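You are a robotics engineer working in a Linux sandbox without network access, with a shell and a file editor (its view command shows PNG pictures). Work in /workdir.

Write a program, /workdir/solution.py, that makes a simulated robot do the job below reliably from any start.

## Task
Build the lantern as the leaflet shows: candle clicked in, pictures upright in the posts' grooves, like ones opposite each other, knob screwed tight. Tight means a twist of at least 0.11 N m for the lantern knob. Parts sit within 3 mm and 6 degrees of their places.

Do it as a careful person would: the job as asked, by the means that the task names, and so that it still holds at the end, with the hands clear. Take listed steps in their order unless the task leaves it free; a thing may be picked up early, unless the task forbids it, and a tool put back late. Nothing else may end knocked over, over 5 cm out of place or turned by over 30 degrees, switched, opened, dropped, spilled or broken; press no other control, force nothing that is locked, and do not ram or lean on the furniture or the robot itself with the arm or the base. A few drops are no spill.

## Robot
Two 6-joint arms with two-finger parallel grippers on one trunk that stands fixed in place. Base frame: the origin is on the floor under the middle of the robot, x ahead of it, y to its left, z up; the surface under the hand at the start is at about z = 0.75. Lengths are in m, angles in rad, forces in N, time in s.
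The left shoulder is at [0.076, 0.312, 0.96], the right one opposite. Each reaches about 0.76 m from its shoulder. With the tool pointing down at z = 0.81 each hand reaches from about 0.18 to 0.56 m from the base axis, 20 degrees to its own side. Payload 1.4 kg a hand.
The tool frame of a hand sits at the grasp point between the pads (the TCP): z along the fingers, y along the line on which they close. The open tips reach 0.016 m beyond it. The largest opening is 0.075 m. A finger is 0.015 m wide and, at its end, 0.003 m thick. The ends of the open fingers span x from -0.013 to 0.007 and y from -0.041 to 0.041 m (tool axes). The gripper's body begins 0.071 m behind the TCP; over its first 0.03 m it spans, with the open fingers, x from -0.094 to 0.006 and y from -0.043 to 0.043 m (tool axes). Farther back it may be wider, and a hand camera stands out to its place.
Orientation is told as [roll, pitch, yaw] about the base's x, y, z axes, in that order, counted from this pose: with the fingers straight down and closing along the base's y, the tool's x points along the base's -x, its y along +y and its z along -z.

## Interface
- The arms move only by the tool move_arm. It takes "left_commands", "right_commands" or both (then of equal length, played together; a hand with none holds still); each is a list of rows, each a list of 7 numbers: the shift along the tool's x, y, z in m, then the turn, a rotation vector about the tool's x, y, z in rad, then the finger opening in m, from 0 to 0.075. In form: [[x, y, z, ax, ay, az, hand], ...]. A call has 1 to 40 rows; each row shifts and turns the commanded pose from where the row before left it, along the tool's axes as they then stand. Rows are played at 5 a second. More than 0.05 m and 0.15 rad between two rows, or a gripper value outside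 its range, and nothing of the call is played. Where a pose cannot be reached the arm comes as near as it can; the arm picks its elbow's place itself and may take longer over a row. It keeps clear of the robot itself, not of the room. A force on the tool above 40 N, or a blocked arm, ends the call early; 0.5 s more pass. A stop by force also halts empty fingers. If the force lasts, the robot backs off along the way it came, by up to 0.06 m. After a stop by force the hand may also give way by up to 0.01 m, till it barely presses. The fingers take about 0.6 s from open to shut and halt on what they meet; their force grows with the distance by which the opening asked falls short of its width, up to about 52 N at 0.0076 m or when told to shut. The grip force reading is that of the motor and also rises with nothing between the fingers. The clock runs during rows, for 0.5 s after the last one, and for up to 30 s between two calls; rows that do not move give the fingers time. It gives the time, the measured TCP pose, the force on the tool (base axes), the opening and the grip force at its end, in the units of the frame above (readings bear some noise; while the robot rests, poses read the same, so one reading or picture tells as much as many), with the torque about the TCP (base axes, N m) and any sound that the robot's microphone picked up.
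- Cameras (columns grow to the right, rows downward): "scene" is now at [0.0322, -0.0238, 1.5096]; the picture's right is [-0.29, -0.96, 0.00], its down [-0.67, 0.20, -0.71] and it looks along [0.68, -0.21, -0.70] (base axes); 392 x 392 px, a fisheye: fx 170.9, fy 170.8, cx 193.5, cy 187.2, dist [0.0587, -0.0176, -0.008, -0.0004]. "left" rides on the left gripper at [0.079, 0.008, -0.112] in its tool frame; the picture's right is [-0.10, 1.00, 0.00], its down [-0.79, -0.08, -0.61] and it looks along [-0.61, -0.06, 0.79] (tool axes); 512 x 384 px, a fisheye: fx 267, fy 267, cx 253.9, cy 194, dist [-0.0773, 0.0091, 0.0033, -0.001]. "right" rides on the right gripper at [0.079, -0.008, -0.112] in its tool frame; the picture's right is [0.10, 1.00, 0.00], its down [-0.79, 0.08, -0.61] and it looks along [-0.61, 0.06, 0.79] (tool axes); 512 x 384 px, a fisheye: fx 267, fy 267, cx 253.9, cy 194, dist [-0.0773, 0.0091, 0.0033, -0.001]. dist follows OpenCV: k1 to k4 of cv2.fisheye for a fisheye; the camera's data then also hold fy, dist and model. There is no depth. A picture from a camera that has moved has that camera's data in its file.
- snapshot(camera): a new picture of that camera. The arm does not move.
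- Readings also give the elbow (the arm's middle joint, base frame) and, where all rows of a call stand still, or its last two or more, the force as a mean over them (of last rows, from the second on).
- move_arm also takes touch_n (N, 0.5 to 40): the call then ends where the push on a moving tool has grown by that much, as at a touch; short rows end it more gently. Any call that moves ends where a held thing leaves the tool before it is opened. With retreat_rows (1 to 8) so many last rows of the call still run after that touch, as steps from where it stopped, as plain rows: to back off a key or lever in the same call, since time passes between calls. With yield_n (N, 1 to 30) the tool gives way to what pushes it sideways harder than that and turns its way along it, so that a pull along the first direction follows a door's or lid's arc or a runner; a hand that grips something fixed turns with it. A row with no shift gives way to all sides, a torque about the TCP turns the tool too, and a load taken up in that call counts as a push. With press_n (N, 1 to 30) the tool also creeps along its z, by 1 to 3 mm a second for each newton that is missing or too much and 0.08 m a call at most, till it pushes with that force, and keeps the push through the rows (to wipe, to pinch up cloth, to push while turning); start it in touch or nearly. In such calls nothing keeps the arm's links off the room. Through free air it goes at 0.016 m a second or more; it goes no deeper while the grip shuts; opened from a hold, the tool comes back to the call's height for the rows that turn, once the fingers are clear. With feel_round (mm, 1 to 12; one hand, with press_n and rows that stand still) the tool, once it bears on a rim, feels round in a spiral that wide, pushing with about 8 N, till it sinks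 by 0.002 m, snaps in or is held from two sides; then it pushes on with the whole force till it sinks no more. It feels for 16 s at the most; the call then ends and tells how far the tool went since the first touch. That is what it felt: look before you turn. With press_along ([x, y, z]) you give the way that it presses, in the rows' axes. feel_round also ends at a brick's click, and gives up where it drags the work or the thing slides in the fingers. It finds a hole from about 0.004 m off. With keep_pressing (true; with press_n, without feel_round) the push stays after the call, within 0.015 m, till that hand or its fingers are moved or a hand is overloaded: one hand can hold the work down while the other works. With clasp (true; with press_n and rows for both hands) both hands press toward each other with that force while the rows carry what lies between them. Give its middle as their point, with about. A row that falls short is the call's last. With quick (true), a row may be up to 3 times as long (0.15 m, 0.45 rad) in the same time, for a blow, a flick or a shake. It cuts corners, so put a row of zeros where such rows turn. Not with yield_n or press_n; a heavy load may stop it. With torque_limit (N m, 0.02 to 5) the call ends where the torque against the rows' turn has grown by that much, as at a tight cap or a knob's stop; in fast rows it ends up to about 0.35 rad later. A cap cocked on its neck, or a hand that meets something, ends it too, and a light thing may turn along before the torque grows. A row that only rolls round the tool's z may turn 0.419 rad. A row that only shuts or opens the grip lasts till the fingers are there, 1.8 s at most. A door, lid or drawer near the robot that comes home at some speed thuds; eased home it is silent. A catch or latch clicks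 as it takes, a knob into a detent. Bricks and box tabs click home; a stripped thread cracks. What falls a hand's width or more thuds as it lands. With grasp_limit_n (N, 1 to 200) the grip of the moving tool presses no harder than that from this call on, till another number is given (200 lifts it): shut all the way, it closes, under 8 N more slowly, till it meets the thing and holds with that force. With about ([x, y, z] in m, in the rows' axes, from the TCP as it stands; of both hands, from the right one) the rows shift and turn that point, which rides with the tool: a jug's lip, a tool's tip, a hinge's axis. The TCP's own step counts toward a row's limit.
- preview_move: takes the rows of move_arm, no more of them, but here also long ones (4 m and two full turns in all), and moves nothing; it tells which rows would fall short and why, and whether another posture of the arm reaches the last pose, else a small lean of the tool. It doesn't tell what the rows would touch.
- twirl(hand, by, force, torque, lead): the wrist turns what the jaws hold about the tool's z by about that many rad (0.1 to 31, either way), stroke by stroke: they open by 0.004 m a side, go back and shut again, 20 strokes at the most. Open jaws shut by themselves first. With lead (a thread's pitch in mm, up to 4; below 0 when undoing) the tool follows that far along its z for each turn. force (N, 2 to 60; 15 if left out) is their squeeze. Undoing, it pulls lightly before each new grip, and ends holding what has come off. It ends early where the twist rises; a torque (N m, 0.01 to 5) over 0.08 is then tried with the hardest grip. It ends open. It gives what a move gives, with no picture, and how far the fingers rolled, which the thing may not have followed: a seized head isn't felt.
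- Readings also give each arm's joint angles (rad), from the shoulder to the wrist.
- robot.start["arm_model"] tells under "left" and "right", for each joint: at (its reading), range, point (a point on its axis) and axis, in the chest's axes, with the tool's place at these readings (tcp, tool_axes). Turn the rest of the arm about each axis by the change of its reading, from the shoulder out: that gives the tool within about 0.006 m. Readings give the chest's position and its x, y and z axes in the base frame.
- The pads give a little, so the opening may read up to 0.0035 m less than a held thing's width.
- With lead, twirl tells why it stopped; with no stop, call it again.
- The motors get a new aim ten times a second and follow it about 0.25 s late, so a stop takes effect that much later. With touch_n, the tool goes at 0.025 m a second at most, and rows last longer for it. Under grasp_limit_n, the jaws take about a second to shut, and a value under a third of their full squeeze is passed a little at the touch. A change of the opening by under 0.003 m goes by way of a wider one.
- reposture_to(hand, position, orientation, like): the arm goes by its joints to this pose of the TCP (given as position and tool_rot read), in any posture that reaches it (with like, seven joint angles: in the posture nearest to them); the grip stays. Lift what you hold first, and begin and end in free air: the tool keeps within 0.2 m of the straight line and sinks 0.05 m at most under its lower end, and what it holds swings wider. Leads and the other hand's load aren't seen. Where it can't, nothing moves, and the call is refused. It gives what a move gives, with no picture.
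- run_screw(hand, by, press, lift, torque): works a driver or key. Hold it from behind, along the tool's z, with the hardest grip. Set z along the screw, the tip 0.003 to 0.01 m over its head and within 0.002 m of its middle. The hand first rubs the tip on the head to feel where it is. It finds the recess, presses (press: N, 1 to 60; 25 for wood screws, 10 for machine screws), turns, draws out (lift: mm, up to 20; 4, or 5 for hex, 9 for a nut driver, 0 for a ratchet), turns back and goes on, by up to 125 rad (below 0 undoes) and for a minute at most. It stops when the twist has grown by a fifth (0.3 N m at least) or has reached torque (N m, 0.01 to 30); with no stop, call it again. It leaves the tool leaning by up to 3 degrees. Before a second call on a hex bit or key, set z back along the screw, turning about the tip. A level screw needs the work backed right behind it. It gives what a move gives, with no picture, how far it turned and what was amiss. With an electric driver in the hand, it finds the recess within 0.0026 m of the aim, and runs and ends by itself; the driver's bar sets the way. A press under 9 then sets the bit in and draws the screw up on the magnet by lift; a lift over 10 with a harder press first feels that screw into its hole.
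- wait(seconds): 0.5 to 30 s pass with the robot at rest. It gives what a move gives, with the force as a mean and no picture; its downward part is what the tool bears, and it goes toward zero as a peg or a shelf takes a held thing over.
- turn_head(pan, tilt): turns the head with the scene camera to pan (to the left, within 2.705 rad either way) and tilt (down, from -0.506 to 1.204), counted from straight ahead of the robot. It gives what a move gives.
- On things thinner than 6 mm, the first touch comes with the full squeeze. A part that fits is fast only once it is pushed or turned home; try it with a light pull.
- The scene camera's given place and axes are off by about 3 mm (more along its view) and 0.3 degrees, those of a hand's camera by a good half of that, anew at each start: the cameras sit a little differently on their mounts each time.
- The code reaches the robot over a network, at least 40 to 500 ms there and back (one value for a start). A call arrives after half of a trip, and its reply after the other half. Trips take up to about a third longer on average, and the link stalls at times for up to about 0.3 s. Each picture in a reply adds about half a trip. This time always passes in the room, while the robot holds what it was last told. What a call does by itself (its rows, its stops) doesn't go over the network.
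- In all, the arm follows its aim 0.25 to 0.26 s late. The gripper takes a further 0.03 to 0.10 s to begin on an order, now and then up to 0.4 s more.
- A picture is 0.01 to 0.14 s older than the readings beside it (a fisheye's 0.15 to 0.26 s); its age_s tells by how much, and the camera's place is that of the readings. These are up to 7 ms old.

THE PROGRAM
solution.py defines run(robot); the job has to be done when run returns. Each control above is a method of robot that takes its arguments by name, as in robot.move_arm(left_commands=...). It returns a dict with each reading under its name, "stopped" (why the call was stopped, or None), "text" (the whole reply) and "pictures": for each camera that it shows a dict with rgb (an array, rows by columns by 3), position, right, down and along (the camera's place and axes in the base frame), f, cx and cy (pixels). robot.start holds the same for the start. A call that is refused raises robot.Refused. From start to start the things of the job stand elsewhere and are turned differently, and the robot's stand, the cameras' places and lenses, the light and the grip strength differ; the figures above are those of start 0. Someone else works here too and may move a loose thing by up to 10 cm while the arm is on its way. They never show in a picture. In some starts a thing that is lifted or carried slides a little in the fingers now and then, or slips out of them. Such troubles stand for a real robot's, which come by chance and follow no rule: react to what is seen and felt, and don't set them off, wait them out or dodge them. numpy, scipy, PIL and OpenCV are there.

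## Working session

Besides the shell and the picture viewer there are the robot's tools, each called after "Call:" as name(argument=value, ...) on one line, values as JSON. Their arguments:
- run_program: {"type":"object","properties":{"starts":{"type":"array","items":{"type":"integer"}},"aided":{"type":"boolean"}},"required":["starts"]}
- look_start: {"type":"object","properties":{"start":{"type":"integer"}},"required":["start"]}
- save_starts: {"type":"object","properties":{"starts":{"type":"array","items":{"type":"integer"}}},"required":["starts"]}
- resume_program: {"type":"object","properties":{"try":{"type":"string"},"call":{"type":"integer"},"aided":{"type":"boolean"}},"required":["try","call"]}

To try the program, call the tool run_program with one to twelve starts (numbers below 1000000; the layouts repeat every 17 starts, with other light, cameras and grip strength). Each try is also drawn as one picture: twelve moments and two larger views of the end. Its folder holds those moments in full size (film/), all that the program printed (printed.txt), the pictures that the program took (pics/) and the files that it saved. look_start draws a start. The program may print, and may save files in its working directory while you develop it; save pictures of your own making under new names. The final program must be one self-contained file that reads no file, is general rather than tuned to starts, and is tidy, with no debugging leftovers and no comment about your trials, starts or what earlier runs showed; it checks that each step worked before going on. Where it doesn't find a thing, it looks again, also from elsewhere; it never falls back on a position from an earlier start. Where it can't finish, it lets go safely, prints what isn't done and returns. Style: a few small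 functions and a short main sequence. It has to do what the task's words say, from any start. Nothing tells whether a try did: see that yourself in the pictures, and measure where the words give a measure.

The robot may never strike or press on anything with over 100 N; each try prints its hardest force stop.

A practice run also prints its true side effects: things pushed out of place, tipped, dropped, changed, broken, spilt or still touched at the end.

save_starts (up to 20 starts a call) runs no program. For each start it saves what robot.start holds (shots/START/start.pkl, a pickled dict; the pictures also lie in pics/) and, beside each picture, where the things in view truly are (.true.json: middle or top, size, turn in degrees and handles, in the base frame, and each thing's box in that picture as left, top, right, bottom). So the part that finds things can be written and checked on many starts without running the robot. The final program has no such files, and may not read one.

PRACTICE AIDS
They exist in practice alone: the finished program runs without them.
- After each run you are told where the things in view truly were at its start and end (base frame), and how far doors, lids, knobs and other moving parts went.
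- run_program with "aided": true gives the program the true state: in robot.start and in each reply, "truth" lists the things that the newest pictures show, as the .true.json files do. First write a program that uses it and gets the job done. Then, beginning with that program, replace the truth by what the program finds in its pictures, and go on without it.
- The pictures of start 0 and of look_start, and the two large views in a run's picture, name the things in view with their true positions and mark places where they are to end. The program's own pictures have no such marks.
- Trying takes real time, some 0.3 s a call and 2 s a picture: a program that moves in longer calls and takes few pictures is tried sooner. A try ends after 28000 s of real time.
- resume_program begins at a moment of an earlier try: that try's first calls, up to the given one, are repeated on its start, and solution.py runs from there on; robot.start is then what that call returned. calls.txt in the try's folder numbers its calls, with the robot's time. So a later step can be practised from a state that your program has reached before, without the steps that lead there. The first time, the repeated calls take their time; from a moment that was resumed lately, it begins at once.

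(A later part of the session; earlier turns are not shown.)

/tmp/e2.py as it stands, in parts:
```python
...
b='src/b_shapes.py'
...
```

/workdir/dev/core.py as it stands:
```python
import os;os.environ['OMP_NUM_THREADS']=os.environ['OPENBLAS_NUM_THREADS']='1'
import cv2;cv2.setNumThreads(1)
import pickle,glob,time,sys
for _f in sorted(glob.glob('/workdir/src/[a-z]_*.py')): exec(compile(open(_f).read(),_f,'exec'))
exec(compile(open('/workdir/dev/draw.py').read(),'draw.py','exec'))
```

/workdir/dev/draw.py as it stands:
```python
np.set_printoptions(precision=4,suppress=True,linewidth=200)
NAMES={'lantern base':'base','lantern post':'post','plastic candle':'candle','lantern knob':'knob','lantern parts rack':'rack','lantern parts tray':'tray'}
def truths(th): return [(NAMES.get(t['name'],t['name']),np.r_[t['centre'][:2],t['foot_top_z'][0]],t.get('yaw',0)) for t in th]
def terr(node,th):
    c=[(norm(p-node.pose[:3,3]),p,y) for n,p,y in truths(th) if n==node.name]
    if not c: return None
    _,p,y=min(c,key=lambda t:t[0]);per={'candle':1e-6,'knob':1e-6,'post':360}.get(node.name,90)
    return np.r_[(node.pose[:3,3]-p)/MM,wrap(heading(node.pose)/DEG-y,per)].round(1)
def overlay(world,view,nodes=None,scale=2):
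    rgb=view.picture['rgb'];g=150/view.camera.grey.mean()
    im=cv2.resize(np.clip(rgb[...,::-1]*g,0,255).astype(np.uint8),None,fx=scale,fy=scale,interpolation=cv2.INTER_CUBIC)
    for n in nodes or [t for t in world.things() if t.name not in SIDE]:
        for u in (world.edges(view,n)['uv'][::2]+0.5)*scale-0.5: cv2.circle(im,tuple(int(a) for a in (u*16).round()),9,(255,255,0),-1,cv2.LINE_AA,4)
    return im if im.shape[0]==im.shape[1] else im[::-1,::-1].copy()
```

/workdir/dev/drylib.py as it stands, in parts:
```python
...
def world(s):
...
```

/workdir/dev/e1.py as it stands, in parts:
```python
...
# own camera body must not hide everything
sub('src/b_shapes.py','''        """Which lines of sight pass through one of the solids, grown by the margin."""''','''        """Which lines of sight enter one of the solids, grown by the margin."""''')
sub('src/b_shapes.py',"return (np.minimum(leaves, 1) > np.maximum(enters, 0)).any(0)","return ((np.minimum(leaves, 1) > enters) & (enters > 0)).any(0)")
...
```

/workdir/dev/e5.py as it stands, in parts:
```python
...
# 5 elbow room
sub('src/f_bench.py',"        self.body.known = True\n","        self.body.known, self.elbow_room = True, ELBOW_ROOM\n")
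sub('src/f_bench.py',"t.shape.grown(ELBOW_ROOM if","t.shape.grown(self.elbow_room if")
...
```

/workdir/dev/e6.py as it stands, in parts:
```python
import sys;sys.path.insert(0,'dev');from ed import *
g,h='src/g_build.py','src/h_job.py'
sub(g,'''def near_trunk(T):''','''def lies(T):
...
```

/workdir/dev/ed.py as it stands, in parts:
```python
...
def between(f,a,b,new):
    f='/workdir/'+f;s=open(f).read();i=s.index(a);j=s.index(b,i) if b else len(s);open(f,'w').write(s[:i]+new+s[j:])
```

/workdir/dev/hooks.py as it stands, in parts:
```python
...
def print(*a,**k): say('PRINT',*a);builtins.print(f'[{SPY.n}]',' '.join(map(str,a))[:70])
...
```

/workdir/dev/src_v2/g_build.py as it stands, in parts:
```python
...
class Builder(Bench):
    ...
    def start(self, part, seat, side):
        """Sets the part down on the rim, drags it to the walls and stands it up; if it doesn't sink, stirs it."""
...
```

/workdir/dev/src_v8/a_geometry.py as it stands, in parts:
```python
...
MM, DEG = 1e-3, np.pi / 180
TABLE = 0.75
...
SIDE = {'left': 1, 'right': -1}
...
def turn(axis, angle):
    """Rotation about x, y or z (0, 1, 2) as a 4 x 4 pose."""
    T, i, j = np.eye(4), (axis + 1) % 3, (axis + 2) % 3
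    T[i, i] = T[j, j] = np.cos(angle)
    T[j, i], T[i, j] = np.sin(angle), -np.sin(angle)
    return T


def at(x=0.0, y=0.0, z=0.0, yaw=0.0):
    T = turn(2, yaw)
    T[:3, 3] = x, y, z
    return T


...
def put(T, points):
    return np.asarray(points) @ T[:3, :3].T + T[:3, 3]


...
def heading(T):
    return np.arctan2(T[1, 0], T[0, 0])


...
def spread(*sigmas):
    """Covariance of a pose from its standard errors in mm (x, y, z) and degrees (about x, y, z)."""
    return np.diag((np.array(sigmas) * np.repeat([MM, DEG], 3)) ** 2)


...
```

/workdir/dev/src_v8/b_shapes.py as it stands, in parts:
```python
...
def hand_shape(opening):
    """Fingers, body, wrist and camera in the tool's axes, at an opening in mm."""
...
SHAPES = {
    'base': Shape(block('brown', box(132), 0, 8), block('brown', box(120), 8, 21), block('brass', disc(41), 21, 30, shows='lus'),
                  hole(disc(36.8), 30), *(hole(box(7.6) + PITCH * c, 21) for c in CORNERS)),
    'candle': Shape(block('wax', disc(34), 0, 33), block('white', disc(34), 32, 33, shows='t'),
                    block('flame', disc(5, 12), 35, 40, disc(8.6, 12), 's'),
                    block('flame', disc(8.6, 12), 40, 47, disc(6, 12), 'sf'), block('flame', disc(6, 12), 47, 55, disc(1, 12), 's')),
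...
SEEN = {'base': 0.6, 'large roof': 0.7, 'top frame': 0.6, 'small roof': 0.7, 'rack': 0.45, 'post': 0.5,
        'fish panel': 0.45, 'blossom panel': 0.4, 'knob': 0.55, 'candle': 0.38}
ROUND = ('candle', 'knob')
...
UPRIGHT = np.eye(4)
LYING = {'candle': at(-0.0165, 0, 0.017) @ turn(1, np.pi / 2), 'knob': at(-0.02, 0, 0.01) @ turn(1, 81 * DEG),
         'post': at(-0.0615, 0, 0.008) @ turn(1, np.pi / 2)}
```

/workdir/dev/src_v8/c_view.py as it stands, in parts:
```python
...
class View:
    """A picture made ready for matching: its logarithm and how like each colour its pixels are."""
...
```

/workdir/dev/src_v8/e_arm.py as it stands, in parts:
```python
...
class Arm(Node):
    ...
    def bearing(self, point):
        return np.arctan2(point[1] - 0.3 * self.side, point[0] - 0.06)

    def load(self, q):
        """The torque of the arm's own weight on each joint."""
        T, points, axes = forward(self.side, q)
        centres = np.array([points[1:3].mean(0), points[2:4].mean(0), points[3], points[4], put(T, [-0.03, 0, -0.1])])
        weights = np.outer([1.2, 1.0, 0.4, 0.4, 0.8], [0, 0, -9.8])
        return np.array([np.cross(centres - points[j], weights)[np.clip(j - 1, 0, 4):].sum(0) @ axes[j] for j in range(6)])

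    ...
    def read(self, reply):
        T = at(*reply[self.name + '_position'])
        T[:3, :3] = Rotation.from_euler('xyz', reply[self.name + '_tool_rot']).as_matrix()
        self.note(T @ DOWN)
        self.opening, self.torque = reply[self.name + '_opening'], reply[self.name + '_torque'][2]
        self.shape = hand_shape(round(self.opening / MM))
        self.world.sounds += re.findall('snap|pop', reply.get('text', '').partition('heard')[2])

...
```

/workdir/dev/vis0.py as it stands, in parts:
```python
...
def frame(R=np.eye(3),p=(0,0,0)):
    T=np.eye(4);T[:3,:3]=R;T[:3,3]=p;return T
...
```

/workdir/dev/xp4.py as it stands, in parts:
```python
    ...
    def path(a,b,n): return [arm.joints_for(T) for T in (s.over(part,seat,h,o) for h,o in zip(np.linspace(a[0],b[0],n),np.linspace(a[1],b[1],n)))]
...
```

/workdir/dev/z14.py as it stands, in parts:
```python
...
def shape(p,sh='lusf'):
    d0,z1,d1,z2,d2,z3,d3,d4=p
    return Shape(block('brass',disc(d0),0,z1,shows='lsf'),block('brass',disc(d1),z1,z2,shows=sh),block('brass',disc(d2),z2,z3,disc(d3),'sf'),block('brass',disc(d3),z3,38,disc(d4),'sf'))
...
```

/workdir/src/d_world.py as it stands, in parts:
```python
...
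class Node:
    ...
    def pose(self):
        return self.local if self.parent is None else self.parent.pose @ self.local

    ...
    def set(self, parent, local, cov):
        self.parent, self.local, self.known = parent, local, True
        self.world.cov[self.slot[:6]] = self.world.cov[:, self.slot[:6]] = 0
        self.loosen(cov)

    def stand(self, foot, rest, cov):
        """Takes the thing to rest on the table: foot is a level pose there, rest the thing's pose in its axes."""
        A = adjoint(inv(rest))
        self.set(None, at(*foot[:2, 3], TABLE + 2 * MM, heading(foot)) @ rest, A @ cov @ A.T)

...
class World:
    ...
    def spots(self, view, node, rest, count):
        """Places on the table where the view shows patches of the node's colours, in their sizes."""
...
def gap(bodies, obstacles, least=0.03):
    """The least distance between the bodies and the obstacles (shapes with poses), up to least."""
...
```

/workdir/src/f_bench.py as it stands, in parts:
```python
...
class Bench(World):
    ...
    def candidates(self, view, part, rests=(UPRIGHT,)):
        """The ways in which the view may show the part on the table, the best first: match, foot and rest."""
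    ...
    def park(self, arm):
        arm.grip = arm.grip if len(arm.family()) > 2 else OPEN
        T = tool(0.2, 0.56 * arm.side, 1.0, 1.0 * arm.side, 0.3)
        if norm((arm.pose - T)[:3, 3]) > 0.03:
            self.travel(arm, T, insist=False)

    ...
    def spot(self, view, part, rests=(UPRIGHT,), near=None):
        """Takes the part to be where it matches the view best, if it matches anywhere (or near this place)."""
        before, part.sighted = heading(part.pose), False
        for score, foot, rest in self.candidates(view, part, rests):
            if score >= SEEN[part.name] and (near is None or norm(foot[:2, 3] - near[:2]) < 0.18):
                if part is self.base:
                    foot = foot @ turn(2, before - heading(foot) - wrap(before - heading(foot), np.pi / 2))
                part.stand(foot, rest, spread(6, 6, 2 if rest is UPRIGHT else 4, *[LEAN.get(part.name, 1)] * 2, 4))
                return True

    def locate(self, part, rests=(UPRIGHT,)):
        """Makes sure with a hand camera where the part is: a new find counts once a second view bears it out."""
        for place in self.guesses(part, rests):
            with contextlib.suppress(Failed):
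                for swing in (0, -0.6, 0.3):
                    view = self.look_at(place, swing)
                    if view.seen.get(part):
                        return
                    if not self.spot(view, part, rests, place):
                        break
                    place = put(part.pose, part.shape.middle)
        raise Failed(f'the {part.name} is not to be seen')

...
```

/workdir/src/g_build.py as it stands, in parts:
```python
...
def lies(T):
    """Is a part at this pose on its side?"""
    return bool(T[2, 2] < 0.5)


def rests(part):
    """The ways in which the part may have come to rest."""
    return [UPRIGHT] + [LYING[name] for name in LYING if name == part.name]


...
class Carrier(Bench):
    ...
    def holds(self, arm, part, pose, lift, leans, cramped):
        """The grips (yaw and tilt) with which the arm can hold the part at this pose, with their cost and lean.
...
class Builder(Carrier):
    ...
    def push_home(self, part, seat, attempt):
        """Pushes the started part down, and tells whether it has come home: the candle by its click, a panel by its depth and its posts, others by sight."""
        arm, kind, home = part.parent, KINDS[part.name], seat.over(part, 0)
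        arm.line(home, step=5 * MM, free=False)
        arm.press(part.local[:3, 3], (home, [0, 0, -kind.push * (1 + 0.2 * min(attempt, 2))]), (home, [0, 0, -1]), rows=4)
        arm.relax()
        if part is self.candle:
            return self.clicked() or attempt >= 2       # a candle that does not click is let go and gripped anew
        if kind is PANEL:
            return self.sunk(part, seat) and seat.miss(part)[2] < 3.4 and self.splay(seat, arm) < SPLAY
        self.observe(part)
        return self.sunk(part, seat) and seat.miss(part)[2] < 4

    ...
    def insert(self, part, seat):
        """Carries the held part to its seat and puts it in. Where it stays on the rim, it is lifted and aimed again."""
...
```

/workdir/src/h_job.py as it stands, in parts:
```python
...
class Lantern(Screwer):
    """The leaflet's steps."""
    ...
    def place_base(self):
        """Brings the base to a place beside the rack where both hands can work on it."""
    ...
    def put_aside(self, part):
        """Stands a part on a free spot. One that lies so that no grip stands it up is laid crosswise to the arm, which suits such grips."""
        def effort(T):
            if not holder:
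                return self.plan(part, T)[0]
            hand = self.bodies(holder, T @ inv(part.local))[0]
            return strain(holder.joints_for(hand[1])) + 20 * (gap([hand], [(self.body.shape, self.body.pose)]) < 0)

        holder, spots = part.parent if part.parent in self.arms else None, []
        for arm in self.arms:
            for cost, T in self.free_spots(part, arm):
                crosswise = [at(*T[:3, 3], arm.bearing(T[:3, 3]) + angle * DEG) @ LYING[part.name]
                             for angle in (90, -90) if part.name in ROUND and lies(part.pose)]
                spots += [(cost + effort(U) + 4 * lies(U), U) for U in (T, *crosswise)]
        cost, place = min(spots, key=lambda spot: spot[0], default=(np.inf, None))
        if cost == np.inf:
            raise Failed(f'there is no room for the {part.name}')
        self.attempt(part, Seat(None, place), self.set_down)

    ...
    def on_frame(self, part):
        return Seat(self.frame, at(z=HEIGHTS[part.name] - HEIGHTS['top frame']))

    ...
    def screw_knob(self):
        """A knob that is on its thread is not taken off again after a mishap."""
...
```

```bash
cd /workdir; for s in 96 105 107 98; do echo "=== $s"; grep -v "look \|pressed\|watch\|aligned\|SOUND\|^\[[0-9 s]*\] locate \|STOP\|spot \|TAKE" runs/036_start$s/log.txt | sed -n '/SETUP/,$p' | cut -c1-175 | sed 's/the candle/c/;s/PRINT//' | awk '/START/{n++; if(n>3) next} !/START/{n=0} {print}' | head -52; done
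```

```text
=== 96
[46 123s] SETUP candle
[56 165s] took candle left 0.0321 tilt 51
[66 189s] SET DOWN candle aim [0.384, 0.505, 0.767] [-0.57  0.82  0.  ] is [0.371, 0.53, 0.769] [-0.56  0.83  0.  ] [([0.372, 0.52, 0.767], 34.0, 91)]
[79 217s] took candle left 0.032 tilt 0
[89 236s] SET DOWN candle aim [0.386, 0.536, 0.767] [-0.93 -0.37  0.  ] is [0.361, 0.528, 0.77] [-0.92 -0.38 -0.  ] [([0.361, 0.52, 0.766], 112.0, 91)]
[89 236s] TEST candle
[95 248s] located candle [0.363, 0.527, 0.767] [-0.93 -0.36 -0.09] [([0.361, 0.52, 0.766], 112.0, 91)]
[95 248s] ASIDE candle
[104 290s] took candle left 0.0322 tilt 6
[113 307s] SET DOWN candle aim [0.384, 0.505, 0.767] [-0.57  0.82  0.  ] is [0.367, 0.53, 0.768] [-0.58  0.81  0.  ] [([0.367, 0.52, 0.767], 36.0, 91)]
[127 337s] took candle left 0.0317 tilt 40
[135 362s] SLID candle [-0.29 -0.07 -1.65 -0.16 -3.95  0.19]
[143 378s]   START candle 0 True [-2.36  0.58  0.81  0.34 -0.16 -0.19] 
[146 384s]   HOME True [-0.81  0.59 -1.1   0.09  0.46  0.11]
[151 389s] INSERTED candle [ 0.48 -0.16  0.13 -0.07 -0.43  0.26]
[151 389s]  OK candle
[151 389s] SETUP knob
[164 442s] took knob right 0.0263 tilt 54
[175 467s] SET DOWN knob aim [0.397, -0.371, 0.76] [0.15 0.98 0.16] is [0.389, -0.347, 0.767] [0.21 0.97 0.16] [([0.386, -0.349, 0.768], -36.0, 93)]
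[188 496s] took knob right 0.0264 tilt 9
[197 513s] SET DOWN knob aim [0.408, -0.354, 0.76] [-0.94  0.3   0.16] is [0.392, -0.347, 0.768] [-0.95  0.28  0.16] [([0.39, -0.348, 0.768], -51.0, 93)]
[197 513s] TEST knob
[200 517s] located knob [0.391, -0.345, 0.771] [-0. -0.  1.] [([0.39, -0.348, 0.768], -51.0, 93)]
[210 534s] took knob right 0.0277 tilt 20
[216 549s] SLID knob [  4.08   0.03 -11.65  -0.1    6.21  -0.01]
[222 558s] SLID knob [-6.94 -0.34 13.71 -0.25  0.37  0.2 ]
[227 566s] SLID knob [ 2.96 -0.49 -3.75 -0.19 -4.11  0.32]
[232 575s]   START knob 0 True [-0.45 -1.73  6.83  0.12 -2.51 -0.23] [(0.393, -0.219, 0.87, 69.0, 98), (0.39, -0.207, 0.798, -82.0, 0)]
[239 598s] SLID knob [ 0.48 -0.34 -1.38 -0.05 -3.52  0.31]
[240 601s] stroke right 0.07 h 7.5 yaw 8 -42 [(0.373, -0.199, 0.861, -116.0, 95), (0.39, -0.207, 0.798, -82.0, 0)]
[242 604s] THREAD [ 0.   0.   7.5 -0.   0.  -0. ] [(0.373, -0.199, 0.861, -116.0, 95), (0.39, -0.207, 0.798, -82.0, 0)]
[243 606s]  OK knob
[245 615s]  end, real 1188 cpu 169
=== 105
[48 121s] SETUP candle
[60 161s] took candle left 0.0321 tilt 50
[69 181s] SET DOWN candle aim [0.381, 0.55, 0.767] [-0.65  0.76  0.  ] is [0.364, 0.573, 0.77] [-0.65  0.76  0.  ] [([0.368, 0.559, 0.767], -139.0, 91)]
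[81 207s] took candle left 0.032 tilt 1
[91 227s] SET DOWN candle aim [0.375, 0.585, 0.767] [-0.66 -0.75  0.  ] is [0.355, 0.565, 0.769] [-0.67 -0.75  0.  ] [([0.358, 0.555, 0.767], -42.0, 91)]
[91 227s] TEST candle
[108 276s] located candle [0.356, 0.563, 0.768] [-0.66 -0.75 -0.06] [([0.358, 0.555, 0.767], -42.0, 91)]
[108 276s] ASIDE candle
[121 327s] took candle left 0.0321 tilt 4
[131 346s] SET DOWN candle aim [0.359, 0.574, 0.767] [ 0.65 -0.76  0.  ] is [0.383, 0.557, 0.768] [ 0.66 -0.75 -0.  ] [([0.38, 0.547, 0.767], 40.0, 91)]
[142 370s] took candle left 0.0319 tilt 40
[161 411s]   START candle 0 True [ 0.03  0.46  3.92  0.06 -0.01  0.  ] 
[164 417s]   HOME True [ 1.15  0.11  1.61 -0.05 -0.06 -0.22]
[169 422s] INSERTED candle [ 0.37 -0.39  0.21  0.   -0.12  0.38]
[169 422s]  OK candle
[169 422s] SETUP knob
[178 450s] took knob right 0.0263 tilt 52
[188 471s] SET DOWN knob aim [0.412, -0.477, 0.76] [0.4  0.9  0.16] is [0.412, -0.456, 0.766] [0.43 0.89 0.16] [([0.411, -0.458, 0.768], 157.0, 93)]
[198 487s] took knob right 0.0264 tilt 9
[208 507s] SET DOWN knob aim [0.393, -0.453, 0.76] [ 0.98 -0.14  0.16] is [0.415, -0.457, 0.766] [ 0.98 -0.13  0.16] [([0.412, -0.457, 0.768], 85.0, 93)]
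[208 507s] TEST knob
[211 512s] located knob [0.413, -0.457, 0.769] [-0.  0.  1.] [([0.412, -0.457, 0.768], 85.0, 93)]
[222 530s] took knob right 0.0262 tilt 19
[233 551s] SLID knob [ 0.53  0.34 -2.39 -0.03  6.47 -0.01]
[237 558s] SLID knob [-1.06  0.12  0.76 -0.68  7.92  0.29]
[242 566s] SLID knob [ 2.17  0.39 -1.72  0.16 17.03 -0.27]
[249 581s]   START knob 0 True [-1.46 -0.08  7.87 -0.14  0.38 -0.27] [(0.4, -0.304, 0.865, 167.0, 79), (0.399, -0.306, 0.798, -89.0, 0)]
[261 623s]  the left arm was stopped: out of reach
[263 627s]  the left arm was stopped: out of reach
[281 672s] SLID knob [-2.58 -0.65  7.59 -0.22 10.35 -0.23]
[288 685s]   START knob 2 True [ 0.74 -1.26  7.44 -0.13  1.02 -0.14] [(0.4, -0.305, 0.866, 136.0, 51), (0.399, -0.306, 0.798, -89.0, 0)]
[295 708s] stroke right -0.02 h 7.5 yaw 1 -72 [(0.402, -0.294, 0.86, -13.0, 52), (0.402, -0.309, 0.798, -89.0, 0)]
[297 711s] THREAD [ 0.  -0.   7.5  0.   0.  -0. ] [(0.402, -0.294, 0.86, -13.0, 52), (0.402, -0.309, 0.798, -89.0, 0)]
[298 713s]  OK knob
[300 723s]  end, real 1405 cpu 154
=== 107
[82 221s] SETUP candle
[94 272s] took candle left 0.0321 tilt 45
[105 299s] SET DOWN candle aim [0.456, 0.426, 0.767] [-0.34  0.94  0.  ] is [0.438, 0.456, 0.768] [-0.34  0.94 -0.  ] [([0.449, 0.447, 0.767], 19.0, 91)]
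[119 331s] took candle left 0.0321 tilt 1
[128 349s] SET DOWN candle aim [0.454, 0.461, 0.767] [-0.97 -0.25  0.  ] is [0.428, 0.454, 0.768] [-0.97 -0.25  0.  ] [([0.44, 0.447, 0.767], 103.0, 91)]
[128 349s] TEST candle
[142 389s] located candle [0.428, 0.455, 0.767] [-0.97 -0.24  0.04] [([0.44, 0.447, 0.767], 103.0, 91)]
[142 389s] ASIDE candle
[153 437s] took candle left 0.032 tilt 4
[162 455s] SET DOWN candle aim [0.456, 0.425, 0.767] [-0.34  0.94  0.  ] is [0.448, 0.453, 0.768] [-0.35  0.94  0.  ] [([0.458, 0.443, 0.767], 18.0, 91)]
[175 485s] took candle left 0.0319 tilt 40
[193 529s]   START candle 0 True [-1.27  1.35  3.88 -0.17  0.42  0.19] 
[197 535s]   HOME True [ 0.51  1.17  1.26  0.11 -0.43  0.19]
[202 540s] INSERTED candle [ 0.21  0.02  0.08  0.13 -0.16  0.4 ]
[202 540s]  OK candle
[202 540s] SETUP knob
[214 573s] took knob right 0.0263 tilt 50
[218 586s] SLID knob [ 3.39 -0.1   1.39  0.08 -1.47 -0.04]
[225 598s] SET DOWN knob aim [0.338, -0.521, 0.76] [0.57 0.81 0.16] is [0.348, -0.506, 0.767] [0.57 0.81 0.16] [([0.346, -0.509, 0.768], -34.0, 93)]
[237 626s] took knob right 0.0264 tilt 9
[246 644s] SET DOWN knob aim [0.364, -0.519, 0.76] [-0.75  0.64  0.16] is [0.349, -0.507, 0.768] [-0.75  0.64  0.16] [([0.347, -0.51, 0.768], 50.0, 93)]
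[246 644s] TEST knob
[252 658s] located knob [0.349, -0.507, 0.768] [-0.77  0.62  0.11] [([0.347, -0.51, 0.768], 50.0, 93)]
[252 658s] ASIDE knob
[262 704s] took knob right 0.0265 tilt 5
[271 724s] SET DOWN knob aim [0.362, -0.489, 0.76] [-0.57 -0.81  0.16] is [0.353, -0.507, 0.767] [-0.57 -0.8   0.16] [([0.351, -0.51, 0.768], 146.0, 93)]
[285 756s] took knob right 0.0256 tilt 41
[317 823s]   START knob 0 False [ 3.52 -0.49 11.13  0.19 -0.98 -0.41] [(0.295, -0.357, 0.866, -176.0, 1), (0.299, -0.364, 0.798, -90.0, 0)]
[331 847s]   START knob 1 False [ 5.43  2.27 11.29  0.45 -1.01 -0.16] [(0.295, -0.356, 0.868, -176.0, 1), (0.299, -0.364, 0.798, -90.0, 0)]
[350 878s]   START knob 2 True [ 2.84 -0.85  9.04  0.39 -0.35 -0.24] [(0.297, -0.358, 0.867, -176.0, 1), (0.299, -0.364, 0.798, -90.0, 0)]
[366 922s] located base [0.274, -0.134, 0.766] [0.01 0.   1.  ] [([0.279, -0.138, 0.765], 69.0, 0)]
[393 980s]   START knob 2 True [ 2.38 -3.93  9.55 -0.26 -0.32 -0.56] [(0.304, -0.355, 0.868, -173.0, 2), (0.303, -0.354, 0.81, -65.0, 2)]
[406 1011s] located base [0.274, -0.133, 0.767] [0.01 0.   1.  ] [([0.279, -0.138, 0.765], 69.0, 0)]
[426 1054s]   START knob 4 True [ 1.53 -5.72 10.49 -1.06 -0.77 -0.24] [(0.301, -0.361, 0.867, -173.0, 3), (0.299, -0.359, 0.809, -32.0, 3)]
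[439 1088s] located base [0.274, -0.134, 0.767] [0.01 0.   1.  ] [([0.279, -0.138, 0.765], 69.0, 0)]
[460 1135s]   START knob 6 True [-1.22 -2.55  4.89 -0.92  0.9   0.04] [(0.31, -0.36, 0.876, -164.0, 2), (0.31, -0.357, 0.818, 15.0, 2)]
[482 1172s]   START knob 8 True [-4.84 -0.13  3.77 -0.78  1.17 -0.12] [(0.309, -0.354, 0.882, -168.0, 4), (0.313, -0.353, 0.824, 14.0, 4)]
[486 1179s] stroke right 0.02 h 7.5 yaw 7 -96 [(0.311, -0.355, 0.878, 152.0, 8), (0.319, -0.352, 0.82, -26.0, 8)]
[488 1182s] THREAD [ 0.   0.   7.5  0.  -0.  -0. ] [(0.311, -0.355, 0.878, 152.0, 8), (0.319, -0.352, 0.82, -26.0, 8)]
[489 1183s]  OK knob
[491 1192s]  end, real 2472 cpu 273
=== 98
[45 104s] SETUP candle
[58 143s] took candle left 0.0322 tilt 49
[69 167s] SET DOWN candle aim [0.357, 0.573, 0.767] [-0.71  0.71  0.  ] is [0.336, 0.592, 0.767] [-0.71  0.71 -0.  ] [([0.341, 0.585, 0.767], 45.0, 91)]
[78 179s] took candle left 0.0319 tilt 1
[87 195s] SET DOWN candle aim [0.323, 0.583, 0.767] [0.82 0.58 0.  ] is [0.343, 0.602, 0.768] [ 0.82  0.57 -0.  ] [([0.344, 0.6, 0.767], -55.0, 91)]
[87 195s] TEST candle
[154 375s] ASIDE candle
[158 411s]  c is not where it was
[167 439s] located candle [0.353, -0.202, 0.772] [-0.56  0.83 -0.09] [([0.344, 0.6, 0.767], -55.0, 91)]
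[171 446s]  c is not where it was
[219 570s] located candle [0.344, 0.602, 0.767] [0.82 0.58 0.  ] [([0.344, 0.6, 0.767], -55.0, 91)]
[219 570s]  no grip takes c to its place
[222 576s] located candle [0.343, 0.603, 0.766] [0.82 0.58 0.01] [([0.344, 0.6, 0.767], -55.0, 91)]
[222 576s]  no grip takes c to its place
[225 580s] located candle [0.343, 0.603, 0.766] [0.82 0.58 0.01] [([0.344, 0.6, 0.767], -55.0, 91)]
[225 580s]  no grip takes c to its place
[228 585s] located candle [0.344, 0.603, 0.766] [0.82 0.58 0.01] [([0.344, 0.6, 0.767], -55.0, 91)]
[228 585s]  no grip takes c to its place
[231 590s] located candle [0.344, 0.603, 0.766] [0.82 0.58 0.01] [([0.344, 0.6, 0.767], -55.0, 91)]
[231 590s]  c is not in its place
[234 592s] located candle [0.344, 0.603, 0.766] [0.82 0.57 0.01] [([0.344, 0.6, 0.767], -55.0, 91)]
[234 592s] ASIDE candle
[245 635s] took candle left 0.0324 tilt 2
[248 642s] SLID candle [-0.46 -0.01  0.72 -0.03  3.36 -0.02]
[255 652s] SET DOWN candle aim [0.333, 0.597, 0.767] [ 0.71 -0.71  0.  ] is [0.345, 0.571, 0.767] [ 0.7  -0.72 -0.  ] [([0.346, 0.569, 0.767], -134.0, 91)]
[264 664s] took candle left 0.0324 tilt 40
[285 700s]   START candle 0 True [ 3.34 -1.89  6.3   0.18 -0.4  -0.12] 
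[289 705s]   HOME False [ 7.69 -0.63  7.17 -0.2  -1.55 -0.25]
[299 716s]   START candle 1 True [-2.16  0.82  2.99 -0.19 -0.19 -0.15] 
[303 720s]   HOME True [-0.47  2.33 -0.43 -0.09  0.08  0.35]
[308 725s] INSERTED candle [ 0.59 -0.19  0.11 -0.11 -0.77  0.21]
[308 725s]  OK candle
[308 725s] SETUP knob
[321 756s] took knob left 0.0261 tilt 38
[331 782s] SET DOWN knob aim [0.406, 0.519, 0.76] [-0.57  0.81  0.16] is [0.396, 0.543, 0.765] [-0.59  0.79  0.16] [([0.399, 0.54, 0.764], -144.0, 93)]
[344 801s] took knob left 0.0262 tilt 9
[347 809s] SLID knob [ 0.31 -0.04 -0.    0.09  3.97  0.51]
[353 817s] SET DOWN knob aim [0.379, 0.534, 0.76] [0.87 0.47 0.16] is [0.398, 0.546, 0.763] [0.87 0.46 0.16] [([0.398, 0.544, 0.764], 118.0, 93)]
[353 817s] TEST knob
[359 827s] located knob [0.396, 0.545, 0.765] [0.88 0.47 0.05] [([0.398, 0.544, 0.764], 118.0, 93)]
[359 827s] ASIDE knob
[370 870s] took knob left 0.0261 tilt 0
[379 886s] SET DOWN knob aim [0.384, 0.551, 0.76] [ 0.57 -0.81  0.16] is [0.394, 0.534, 0.765] [ 0.55 -0.82  0.16] [([0.397, 0.533, 0.764], 35.0, 93)]
[388 898s] took knob left 0.0266 tilt 31
[398 925s]  the left arm was stopped: out of reach
[414 948s] SLID knob [-0.27  0.02  0.9   0.06  3.86 -0.03]
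[435 978s]   START knob 0 False [-0.12  0.01 11.63  0.04  0.21  0.12] [(0.342, -0.275, 0.868, 45.0, 3), (0.342, -0.273, 0.798, -83.0, 0)]
[458 1010s]   START knob 1 True [ 3.08  1.97 10.42 -0.14  0.04 -0.  ] [(0.344, -0.272, 0.867, 45.0, 2), (0.342, -0.273, 0.798, -83.0, 0)]
[483 1051s]   START knob 2 True [-0.33  0.92  9.9  -0.3  -0.15 -0.1 ] [(0.341, -0.272, 0.866, 44.0, 2), (0.342, -0.273, 0.798, -83.0, 0)]
[489 1064s] stroke left 0.05 h 7.5 yaw 10 -113 [(0.342, -0.272, 0.86, -36.0, 1), (0.342, -0.271, 0.802, -80.0, 1)]
[491 1066s] THREAD [-0.   0.   7.5  0.  -0.  -0. ] [(0.342, -0.272, 0.86, -36.0, 1), (0.342, -0.271, 0.802, -80.0, 1)]
[492 1069s]  OK knob
```

```bash
cd /workdir; cat > dev/l2.py <<'E'
from core import *
import re
class Refused(Exception): pass
class Fake: Refused=Refused
def restore(b,st):
    for n,e in zip(b.nodes,st['nodes']):
        n.__dict__.update(e);n.parent=None if e['parent'] is None else b.nodes[e['parent']];n.shape=hand_shape(round(n.opening/MM)) if n.name in SIDE else SHAPES.get(n.name)
    b.cov,b.edge=st['cov'].copy(),st['edge']
rb=Fake();rb.start=pickle.load(open('shots/8/start.pkl','rb'));b=Lantern(rb)
NEW=at(-0.02,0,0.0135)@turn(1,90*DEG)
for s in sys.argv[1:]:
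    log=open(f'runs/036_start{s}/log.txt').read()
    def looks(after,n,before=False):
        if after not in log: return []
        L=re.findall(r'look (\d+) [^\n]*kno',log.split(after)[not before]);return L[-n:] if before else L[:n]
    for tag,L in (('UP',looks('SETUP knob',1)+looks('SETUP candle',1,True)),('LY',looks('TEST knob',2))):
      for k in L:
        st,hand,pic,truth=pickle.load(open(f'runs/036_start{s}/st/{int(k):03d}.pkl','rb'));restore(b,st);arm=b.arms[hand=='right']
        view=View(pic,arm.camera);b.knob.sighted=False;p=put(b.knob.pose,b.knob.shape.middle);out=[]
        for r in (UPRIGHT,LYING['knob'],NEW):
            c=[x for x in b.candidates(view,b.knob,[r]) if norm(x[1][:2,3]-p[:2])<0.08];out.append(f'{c[0][0]:.2f}@{heading(c[0][1])/DEG:.0f}' if c else '-')
        print(s,tag,k,f'd{norm(arm.camera.pose[:3,3]-p):.2f}',*out,flush=True)
E
export PYTHONPATH=$PYTHONPATH:dev; (timeout 150 python3 dev/l2.py 96 97 104 110 > dev/o0.txt 2>&1 &  timeout 150 python3 dev/l2.py 105 107 98 103 > dev/o1.txt 2>&1; wait); cut -c1-200 dev/o0.txt dev/o1.txt; for s in 110 103; do grep "located knob\|TEST" runs/036_start$s/log.txt | cut -c1-150|head -5; done
```

```text
96 UP 38 d0.19 0.29@5 0.83@116 -
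96 UP 4 d0.26 1.06@-0 0.90@-56 0.96@141
96 LY 48 d0.19 0.49@-2 1.13@162 1.17@162
96 LY 49 d0.19 0.52@-1 1.01@162 1.02@163
97 UP 157 d0.18 - - 0.34@141
97 UP 4 d0.40 - - -
97 LY 167 d0.19 0.78@0 1.09@164 1.12@164
97 LY 168 d0.18 0.62@-1 0.94@164 0.94@164
104 UP 53 d0.18 0.39@-1 0.85@105 0.74@-26
104 UP 5 d0.19 1.00@-1 0.59@140 0.54@-169
104 LY 63 d0.19 0.53@-3 0.98@8 1.00@8
104 LY 64 d0.19 0.55@1 0.99@7 1.01@8
110 UP 38 d0.19 - - -
110 UP 5 d0.19 0.98@0 0.52@-175 0.56@154
110 LY 48 d0.19 0.38@-2 1.04@15 1.05@14
110 LY 49 d0.19 0.32@1 0.97@14 1.02@15
105 UP 42 d0.18 0.28@-1 - -
105 UP 4 d0.29 1.03@2 0.95@-71 0.91@-71
105 LY 52 d0.19 0.60@1 0.80@-8 0.95@-8
105 LY 53 d0.19 0.58@5 0.89@-7 0.92@-7
107 UP 50 d0.18 - - -
107 UP 9 d0.40 - 0.91@-50 -
107 LY 60 d0.19 0.70@1 1.04@140 1.06@140
107 LY 61 d0.19 0.49@-1 1.03@142 1.06@140
98 UP 90 d0.19 - 0.64@104 0.66@137
98 UP 10 d0.33 - - -
98 LY 100 d0.19 0.59@1 0.93@27 0.95@27
98 LY 101 d0.19 0.31@-1 0.86@29 0.93@28
103 UP 32 d0.19 - 0.24@-80 0.35@-77
103 UP 4 d0.21 1.01@-1 0.71@114 0.69@-63
103 LY 42 d0.19 0.45@2 1.06@164 1.09@163
103 LY 43 d0.19 0.49@-1 0.85@163 0.94@163
[24 61s] located knob [0.486, -0.368, 0.772] [-0.01 -0.    1.  ] [([0.477, -0.37, 0.773], -148.0, 0)]
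[85 198s] TEST candle
[181 422s] TEST knob
[187 433s] located knob [0.431, -0.332, 0.768] [0.97 0.25 0.03] [([0.424, -0.331, 0.768], -73.0, 93)]
[168 417s] TEST knob
[171 422s] located knob [0.356, -0.347, 0.77] [-0.  0.  1.] [([0.357, -0.349, 0.768], 71.0, 93)]
```

```bash
cd /workdir; python3 - <<'E'
import sys;sys.path.insert(0,'dev');from ed import *
f='src/f_bench.py'
sub('src/b_shapes.py',"at(-0.02, 0, 0.01) @ turn(1, 81 * DEG)","at(-0.02, 0, 0.0135) @ turn(1, np.pi / 2)")
sub(f,'''        """Takes the part to be where it matches the view best, if it matches anywhere (or near this place)."""
        before, part.sighted = heading(part.pose), False
        for score, foot, rest in self.candidates(view, part, rests):
            if score >= SEEN[part.name] and (near is None or norm(foot[:2, 3] - near[:2]) < 0.18):
''','''        """Takes the part to be where it matches the view best, if it matches anywhere (or near this place).
        The knob looks like the candle's flame, so neither is taken to be where the other has been seen."""
        before, part.sighted = heading(part.pose), False
        other = [(t.shape, t.pose) for t in (self.knob, self.candle) if t.sighted and part.name in ROUND]
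        for score, foot, rest in self.candidates(view, part, rests):
            if (score >= SEEN[part.name] and (near is None or norm(foot[:2, 3] - near[:2]) < 0.18)
                    and gap([(part.shape, foot @ rest)], other) > -2 * MM):
''')
sub(f,'''        """Makes sure with a hand camera where the part is: a new find counts once a second view bears it out."""
''','''        """Makes sure with a hand camera where the part is: a new find counts once a second view bears it out.
        A lying knob passes for a standing one unless both are weighed, so after a mishap it is always found anew."""
        doubt = part is self.knob and part.parent is None and len(rests) > 1
''')
sub(f,'''                    if view.seen.get(part):
                        return
                    if not self.spot(view, part, rests, place):
                        break
''','''                    if view.seen.get(part) and (swing or not doubt):
                        return
                    if not (self.spot(view, part, rests, place) or view.seen.get(part)):
                        break
''')
E
cat > dev/l3.py <<'E'
from drylib import *
Z=spread(0,0,0,0,0,0)
for s in map(int,sys.argv[1:]):
    b=world(s);b.place_base();b.base.shape=SHAPES['walls'];b.candle.known=False
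    for p in b.posts+b.panels: p.known=False
    b.frame.set(b.base,at(z=0.122),Z)
    for p in (b.large,b.small): p.set(b.frame,b.on_frame(p).local,Z)
    xy=b.rack.pose[:2,3]+[-0.05,-0.5]
    for yaw in (90+s,180+3*s):
        t=time.time()
        for a in b.arms: b.park(a)
        b.knob.stand(at(*xy,0,yaw*DEG),LYING['knob'],Z);print('\n',s,yaw,end=':')
        try: b.screw_knob()
        except Failed as e: print('FAILED',e,end='')
        print(f' [{time.time()-t:.0f}s]',end='',flush=True)
E
export PYTHONPATH=$PYTHONPATH:dev; (timeout 200 python3 dev/l3.py 8 1 12 > dev/o0.txt 2>&1 &  timeout 200 python3 dev/l3.py 2 5 13 > dev/o1.txt 2>&1; wait); cut -c1-260 dev/o0.txt dev/o1.txt
```

```text
 base:r1.2 t20 12>65>[0.31, -0.11]
 2 92: knob:r3.2 t50 92>35 first 140t50/25The knob is tight at a twist of 0.30 N m.
 then 150t0 [3s]
 2 186: knob:r2.1 t90 6>67>[0.43, -0.43] knob:r3.3 t50 -113>35 first 140t50/25The knob is tight at a twist of 0.30 N m.
 then 150t0 [60s] base:r1.2 t20 18>55>[0.28, -0.14]
 5 95: knob:r2.1 t90 -85>-103>[0.44, -0.41] knob:r3.3 t50 77>55 first 140t50/25The knob is tight at a twist of 0.30 N m.
 then 150t0 [90s]
```

```bash
cd /workdir; export PYTHONPATH=$PYTHONPATH:dev; (timeout 130 python3 -u dev/l3.py 8 > dev/o0.txt 2>&1 &  timeout 130 python3 -u dev/l3.py 1 12 > dev/o1.txt 2>&1; wait); cut -c1-400 dev/o0.txt; echo; echo ---; cut -c1-400 dev/o1.txt
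```

```text
 base:l1.1 t30 -40>-45>[0.41, -0.0]
 8 98: knob:r2.2 t90 -82>-77>[0.45, -0.23]no grip takes the knob to its place

---
 base:r1.1 t20 64>65>[0.28, 0.01]
 1 91: knob:r2.1 t90 91>101>[0.44, -0.25] knob:r3.2 t50 101>80 first 140t50/25The knob is tight at a twist of 0.30 N m.
 then 150t5 [90s]
 1 183:
```

```bash
cd /workdir; cat > dev/l4.py <<'E'
from drylib import *
Z=spread(0,0,0,0,0,0)
b=world(8);b.base.set(None,at(0.41,0,TABLE),Z);b.base.shape=SHAPES['walls'];b.candle.known=False
for p in b.posts+b.panels: p.known=False
b.frame.set(b.base,at(z=0.122),Z)
for p in (b.large,b.small): p.set(b.frame,b.on_frame(p).local,Z)
arm=b.arms[1];k=b.knob
def show(n,pose,lift,cr):
    t=time.time();h=b.holds(arm,k,pose,lift,(0,),cr);d={}
    for (y,tl),(c,_) in h.items(): d[tl]=min(d.get(tl,99),round(c,1))
    print(n,cr,{a:float(d[a]) for a in sorted(d) if 25<a<70},f'{time.time()-t:.1f}s',flush=True)
for ang in (90,85,81):
  for yaw in (100,-80):
    k.stand(at(0.45,-0.26,0,yaw*DEG),at(-0.02,0,0.0135)@turn(1,ang*DEG),Z)
    show(f'take {ang} {yaw}',k.pose,0.025,True)
show('table',at(0.45,-0.26,TABLE),0.026,True);show('top',b.on_frame(k).pose,0.026,True)
E
export PYTHONPATH=$PYTHONPATH:dev; timeout 100 python3 dev/l4.py
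```

```text
take 90 100 True {55: 2.8, 60: 2.5} 1.0s
take 90 -80 True {45: 2.3, 50: 2.0, 55: 2.2, 60: 2.5} 0.8s
take 85 100 True {50: 2.1, 55: 2.0, 60: 2.3} 1.2s
take 85 -80 True {40: 1.8, 45: 1.6, 50: 1.8, 55: 2.0, 60: 2.3} 0.9s
take 81 100 True {45: 1.9, 50: 1.6, 55: 1.9, 60: 2.2} 1.3s
take 81 -80 True {35: 1.8, 40: 1.3, 45: 1.4, 50: 1.6, 55: 1.9, 60: 2.2} 1.0s
table True {30: 0.6, 35: 0.7, 40: 0.9, 45: 1.1, 50: 1.5, 55: 5.8} 1.5s
top True {30: 0.8, 35: 0.8, 40: 0.9, 45: 1.1, 50: 1.3, 55: 1.6, 60: 2.0} 1.3s
```

```bash
cd /workdir; python3 - <<'E'
import sys;sys.path.insert(0,'dev');from ed import *
h='src/h_job.py'
between(h,'''                crosswise = [at(''','''        cost, place = min(''','''                spots.append((cost + effort(T), T))
                if part.name in ROUND and lies(part.pose):
                    crosswise = at(*T[:3, 3], arm.bearing(T[:3, 3]) + arm.side * 90 * DEG) @ LYING[part.name]
                    spots.append((cost + effort(crosswise) + 4, crosswise))
''')
sub(h,'''        """Stands a part on a free spot. One that lies so that no grip stands it up is laid crosswise to the arm, which suits such grips."""''',
'''        """Stands a part on a free spot. One that lies so that it is hard to stand up is laid there
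        with its top to the arm's own side, from where it is easy."""''')
E
export PYTHONPATH=$PYTHONPATH:dev; (timeout 170 python3 -u dev/l3.py 8 5 > dev/o0.txt 2>&1 &  timeout 170 python3 -u dev/l3.py 12 1 > dev/o1.txt 2>&1; wait); cut -c1-400 dev/o0.txt; echo; echo ---; cut -c1-400 dev/o1.txt; echo; diff dev/src_v8/h_job.py src/h_job.py
```

```text
 base:l1.1 t30 -40>-45>[0.41, -0.0]
 8 98: knob:r2.2 t90 -82>103>[0.44, -0.19] knob:r3.2 t50 -77>45 first 140t50/25The knob is tight at a twist of 0.30 N m.
 then 120t20 [52s]
 8 204: knob:r2.3 t90 24>103>[0.44, -0.19] knob:r3.2 t50 -77>45 first 140t50/25The knob is tight at a twist of 0.30 N m.
 then 120t20 [38s] base:r1.2 t20 18>55>[0.28, -0.14]
 5 95: knob:r2.1 t90 -85>77>[0.45, -0.37] knob:r3.3 t50 -103>55 first 140t50/25The knob is tight at a twist of 0.30 N m.
 then 150t0 [55s]
 5 195:

---
 base:r1.1 t20 10>65>[0.31, -0.06]
 12 102: knob:r3.2 t50 102>35 first 140t50/25The knob is tight at a twist of 0.30 N m.
 then 150t0 [3s]
 12 216: knob:r4.2 t50 -144>35 first 140t50/25The knob is tight at a twist of 0.30 N m.
 then 150t0 [2s] base:r1.1 t20 64>65>[0.28, 0.01]
 1 91: knob:r2.1 t90 91>-79>[0.44, -0.21] knob:r3.2 t50 -79>80 first 140t50/25The knob is tight at a twist of 0.30 N m.
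 then 150t5 [59s]
 1 183: knob:r2.0 t90 3>97>[0.44, -0.23] knob:r3.2 t50 -83>80 first 140t50/25The knob is tight at a twist of 0.30 N m.
 then 150t5 [58s]

14c14,15
<         """Takes the part and puts it in. After a mishap it finds the part again and starts over; after two, by way of a free spot."""
---
>         """Takes the part and puts it in. After a mishap it finds the part again and starts over;
>         after two, or if the part has fallen so that it is hard to take, by way of a free spot."""
18c19
<                 if mishaps == 2 and part.name in HEIGHTS and seat.holder:
---
>                 if part.name in HEIGHTS and seat.holder and (mishaps == 2 or lies(part.pose) and self.plan(part, seat.pose)[0] > 5):
31c32
<         arm, rests = part.parent, [UPRIGHT] + [LYING[name] for name in LYING if name == part.name]
---
>         arm = part.parent
38c39
<         self.locate(self.rack if part.parent is self.rack else part, rests)
---
>         self.locate(self.rack if part.parent is self.rack else part, rests(part))
89c90,91
<         """Stands a part on a free spot."""
---
>         """Stands a part on a free spot. One that lies so that it is hard to stand up is laid there
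>         with its top to the arm's own side, from where it is easy."""
91,94c93,104
<             return strain(holder.joints_for(T @ inv(part.local))) if holder else self.plan(part, T)[0]
< 
<         holder = part.parent if part.parent in self.arms else None
<         spots = [(cost + effort(T), T) for arm in self.arms for cost, T in self.free_spots(part, arm)]
---
>             if not holder:
>                 return self.plan(part, T)[0]
>             hand = self.bodies(holder, T @ inv(part.local))[0]
>             return strain(holder.joints_for(hand[1])) + 20 * (gap([hand], [(self.body.shape, self.body.pose)]) < 0)
> 
>         holder, spots = part.parent if part.parent in self.arms else None, []
>         for arm in self.arms:
>             for cost, T in self.free_spots(part, arm):
>                 spots.append((cost + effort(T), T))
>                 if part.name in ROUND and lies(part.pose):
>                     crosswise = at(*T[:3, 3], arm.bearing(T[:3, 3]) + arm.side * 90 * DEG) @ LYING[part.name]
>                     spots.append((cost + effort(crosswise) + 4, crosswise))
```

```bash
cd /workdir; sed -i 's/def rests(part)/def rests_of(part)/; s/ rests(part)/ rests_of(part)/g' src/g_build.py src/h_job.py; grep -n "rests_of\|rests(" src/*.py | cut -c1-140; python3 dev/build.py; python3 -m pyflakes solution.py 2>&1 | head; rm -rf dev/src_v9; cp -r src dev/src_v9; cp solution.py dev/solution_v9.py; export PYTHONPATH=$PYTHONPATH:dev; (timeout 100 python3 dev/dry.py 8 2>&1 | cut -c1-700 & timeout 100 python3 dev/dry.py 3 2>&1 | cut -c1-700; wait)
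```

```text
src/g_build.py:33:def rests_of(part):
src/g_build.py:165:            rest = rests_of(part)[lies(seat.pose)]
src/g_build.py:182:            self.locate(part, rests_of(part))
src/h_job.py:39:        self.locate(self.rack if part.parent is self.rack else part, rests_of(part))
1695 lines
python3.13: No module named pyflakes
8: base:l1.1 t30 -40>-45>[0.41, -0.0] @ [ 0.41 -0.  ] 0 1.3 candl:l1.9 t40 -5>-30/28 post:l1.5 t30 -3>0/34 post:l1.5 t35 -3>0/31 post:l1.4 t30 -3>0/31 post:l1.2 t25 -3>0/31 bloss:l2.5 t30 -93>0/31 bloss:l7.7 t20 -93>0/28 fish :l3.0 t35 -93>-90/28 fish :l3.5 t20 -93>-90/28 top f:r1.4 t30 -2>0/28 large:r1.7 t35 -2>0/34 small:r1.7 t35 -2>0/34 knob:r1.4 t30 -13>30 first 120t30/28The knob is tight at a twist of 0.30 N m.
 then 120t20 [26s 156]
3: base:r1.1 t20 19>35>[0.36, -0.07] @ [ 0.36 -0.07] -10 1.0 candl:l1.5 t30 -59>-40/31 post:l1.7 t35 -2>-10/34 post:l1.6 t35 -2>-10/31 post:l1.5 t30 -2>-10/34 post:l1.3 t25 -2>-10/37 bloss:l1.7 t30 -92>-10/28 bloss:l3.1 t35 -92>-10/31 fish :l1.8 t30 -92>-100/31 fish :l2.9 t40 -92>-100/28 top f:r1.3 t25 1>80/31 large:r1.4 t30 1>80/31 small:r1.5 t30 1>80/31 knob:r1.3 t30 -31>50 first 150t30/28The knob is tight at a twist of 0.30 N m.
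 then 150t5 [31s 156]
```

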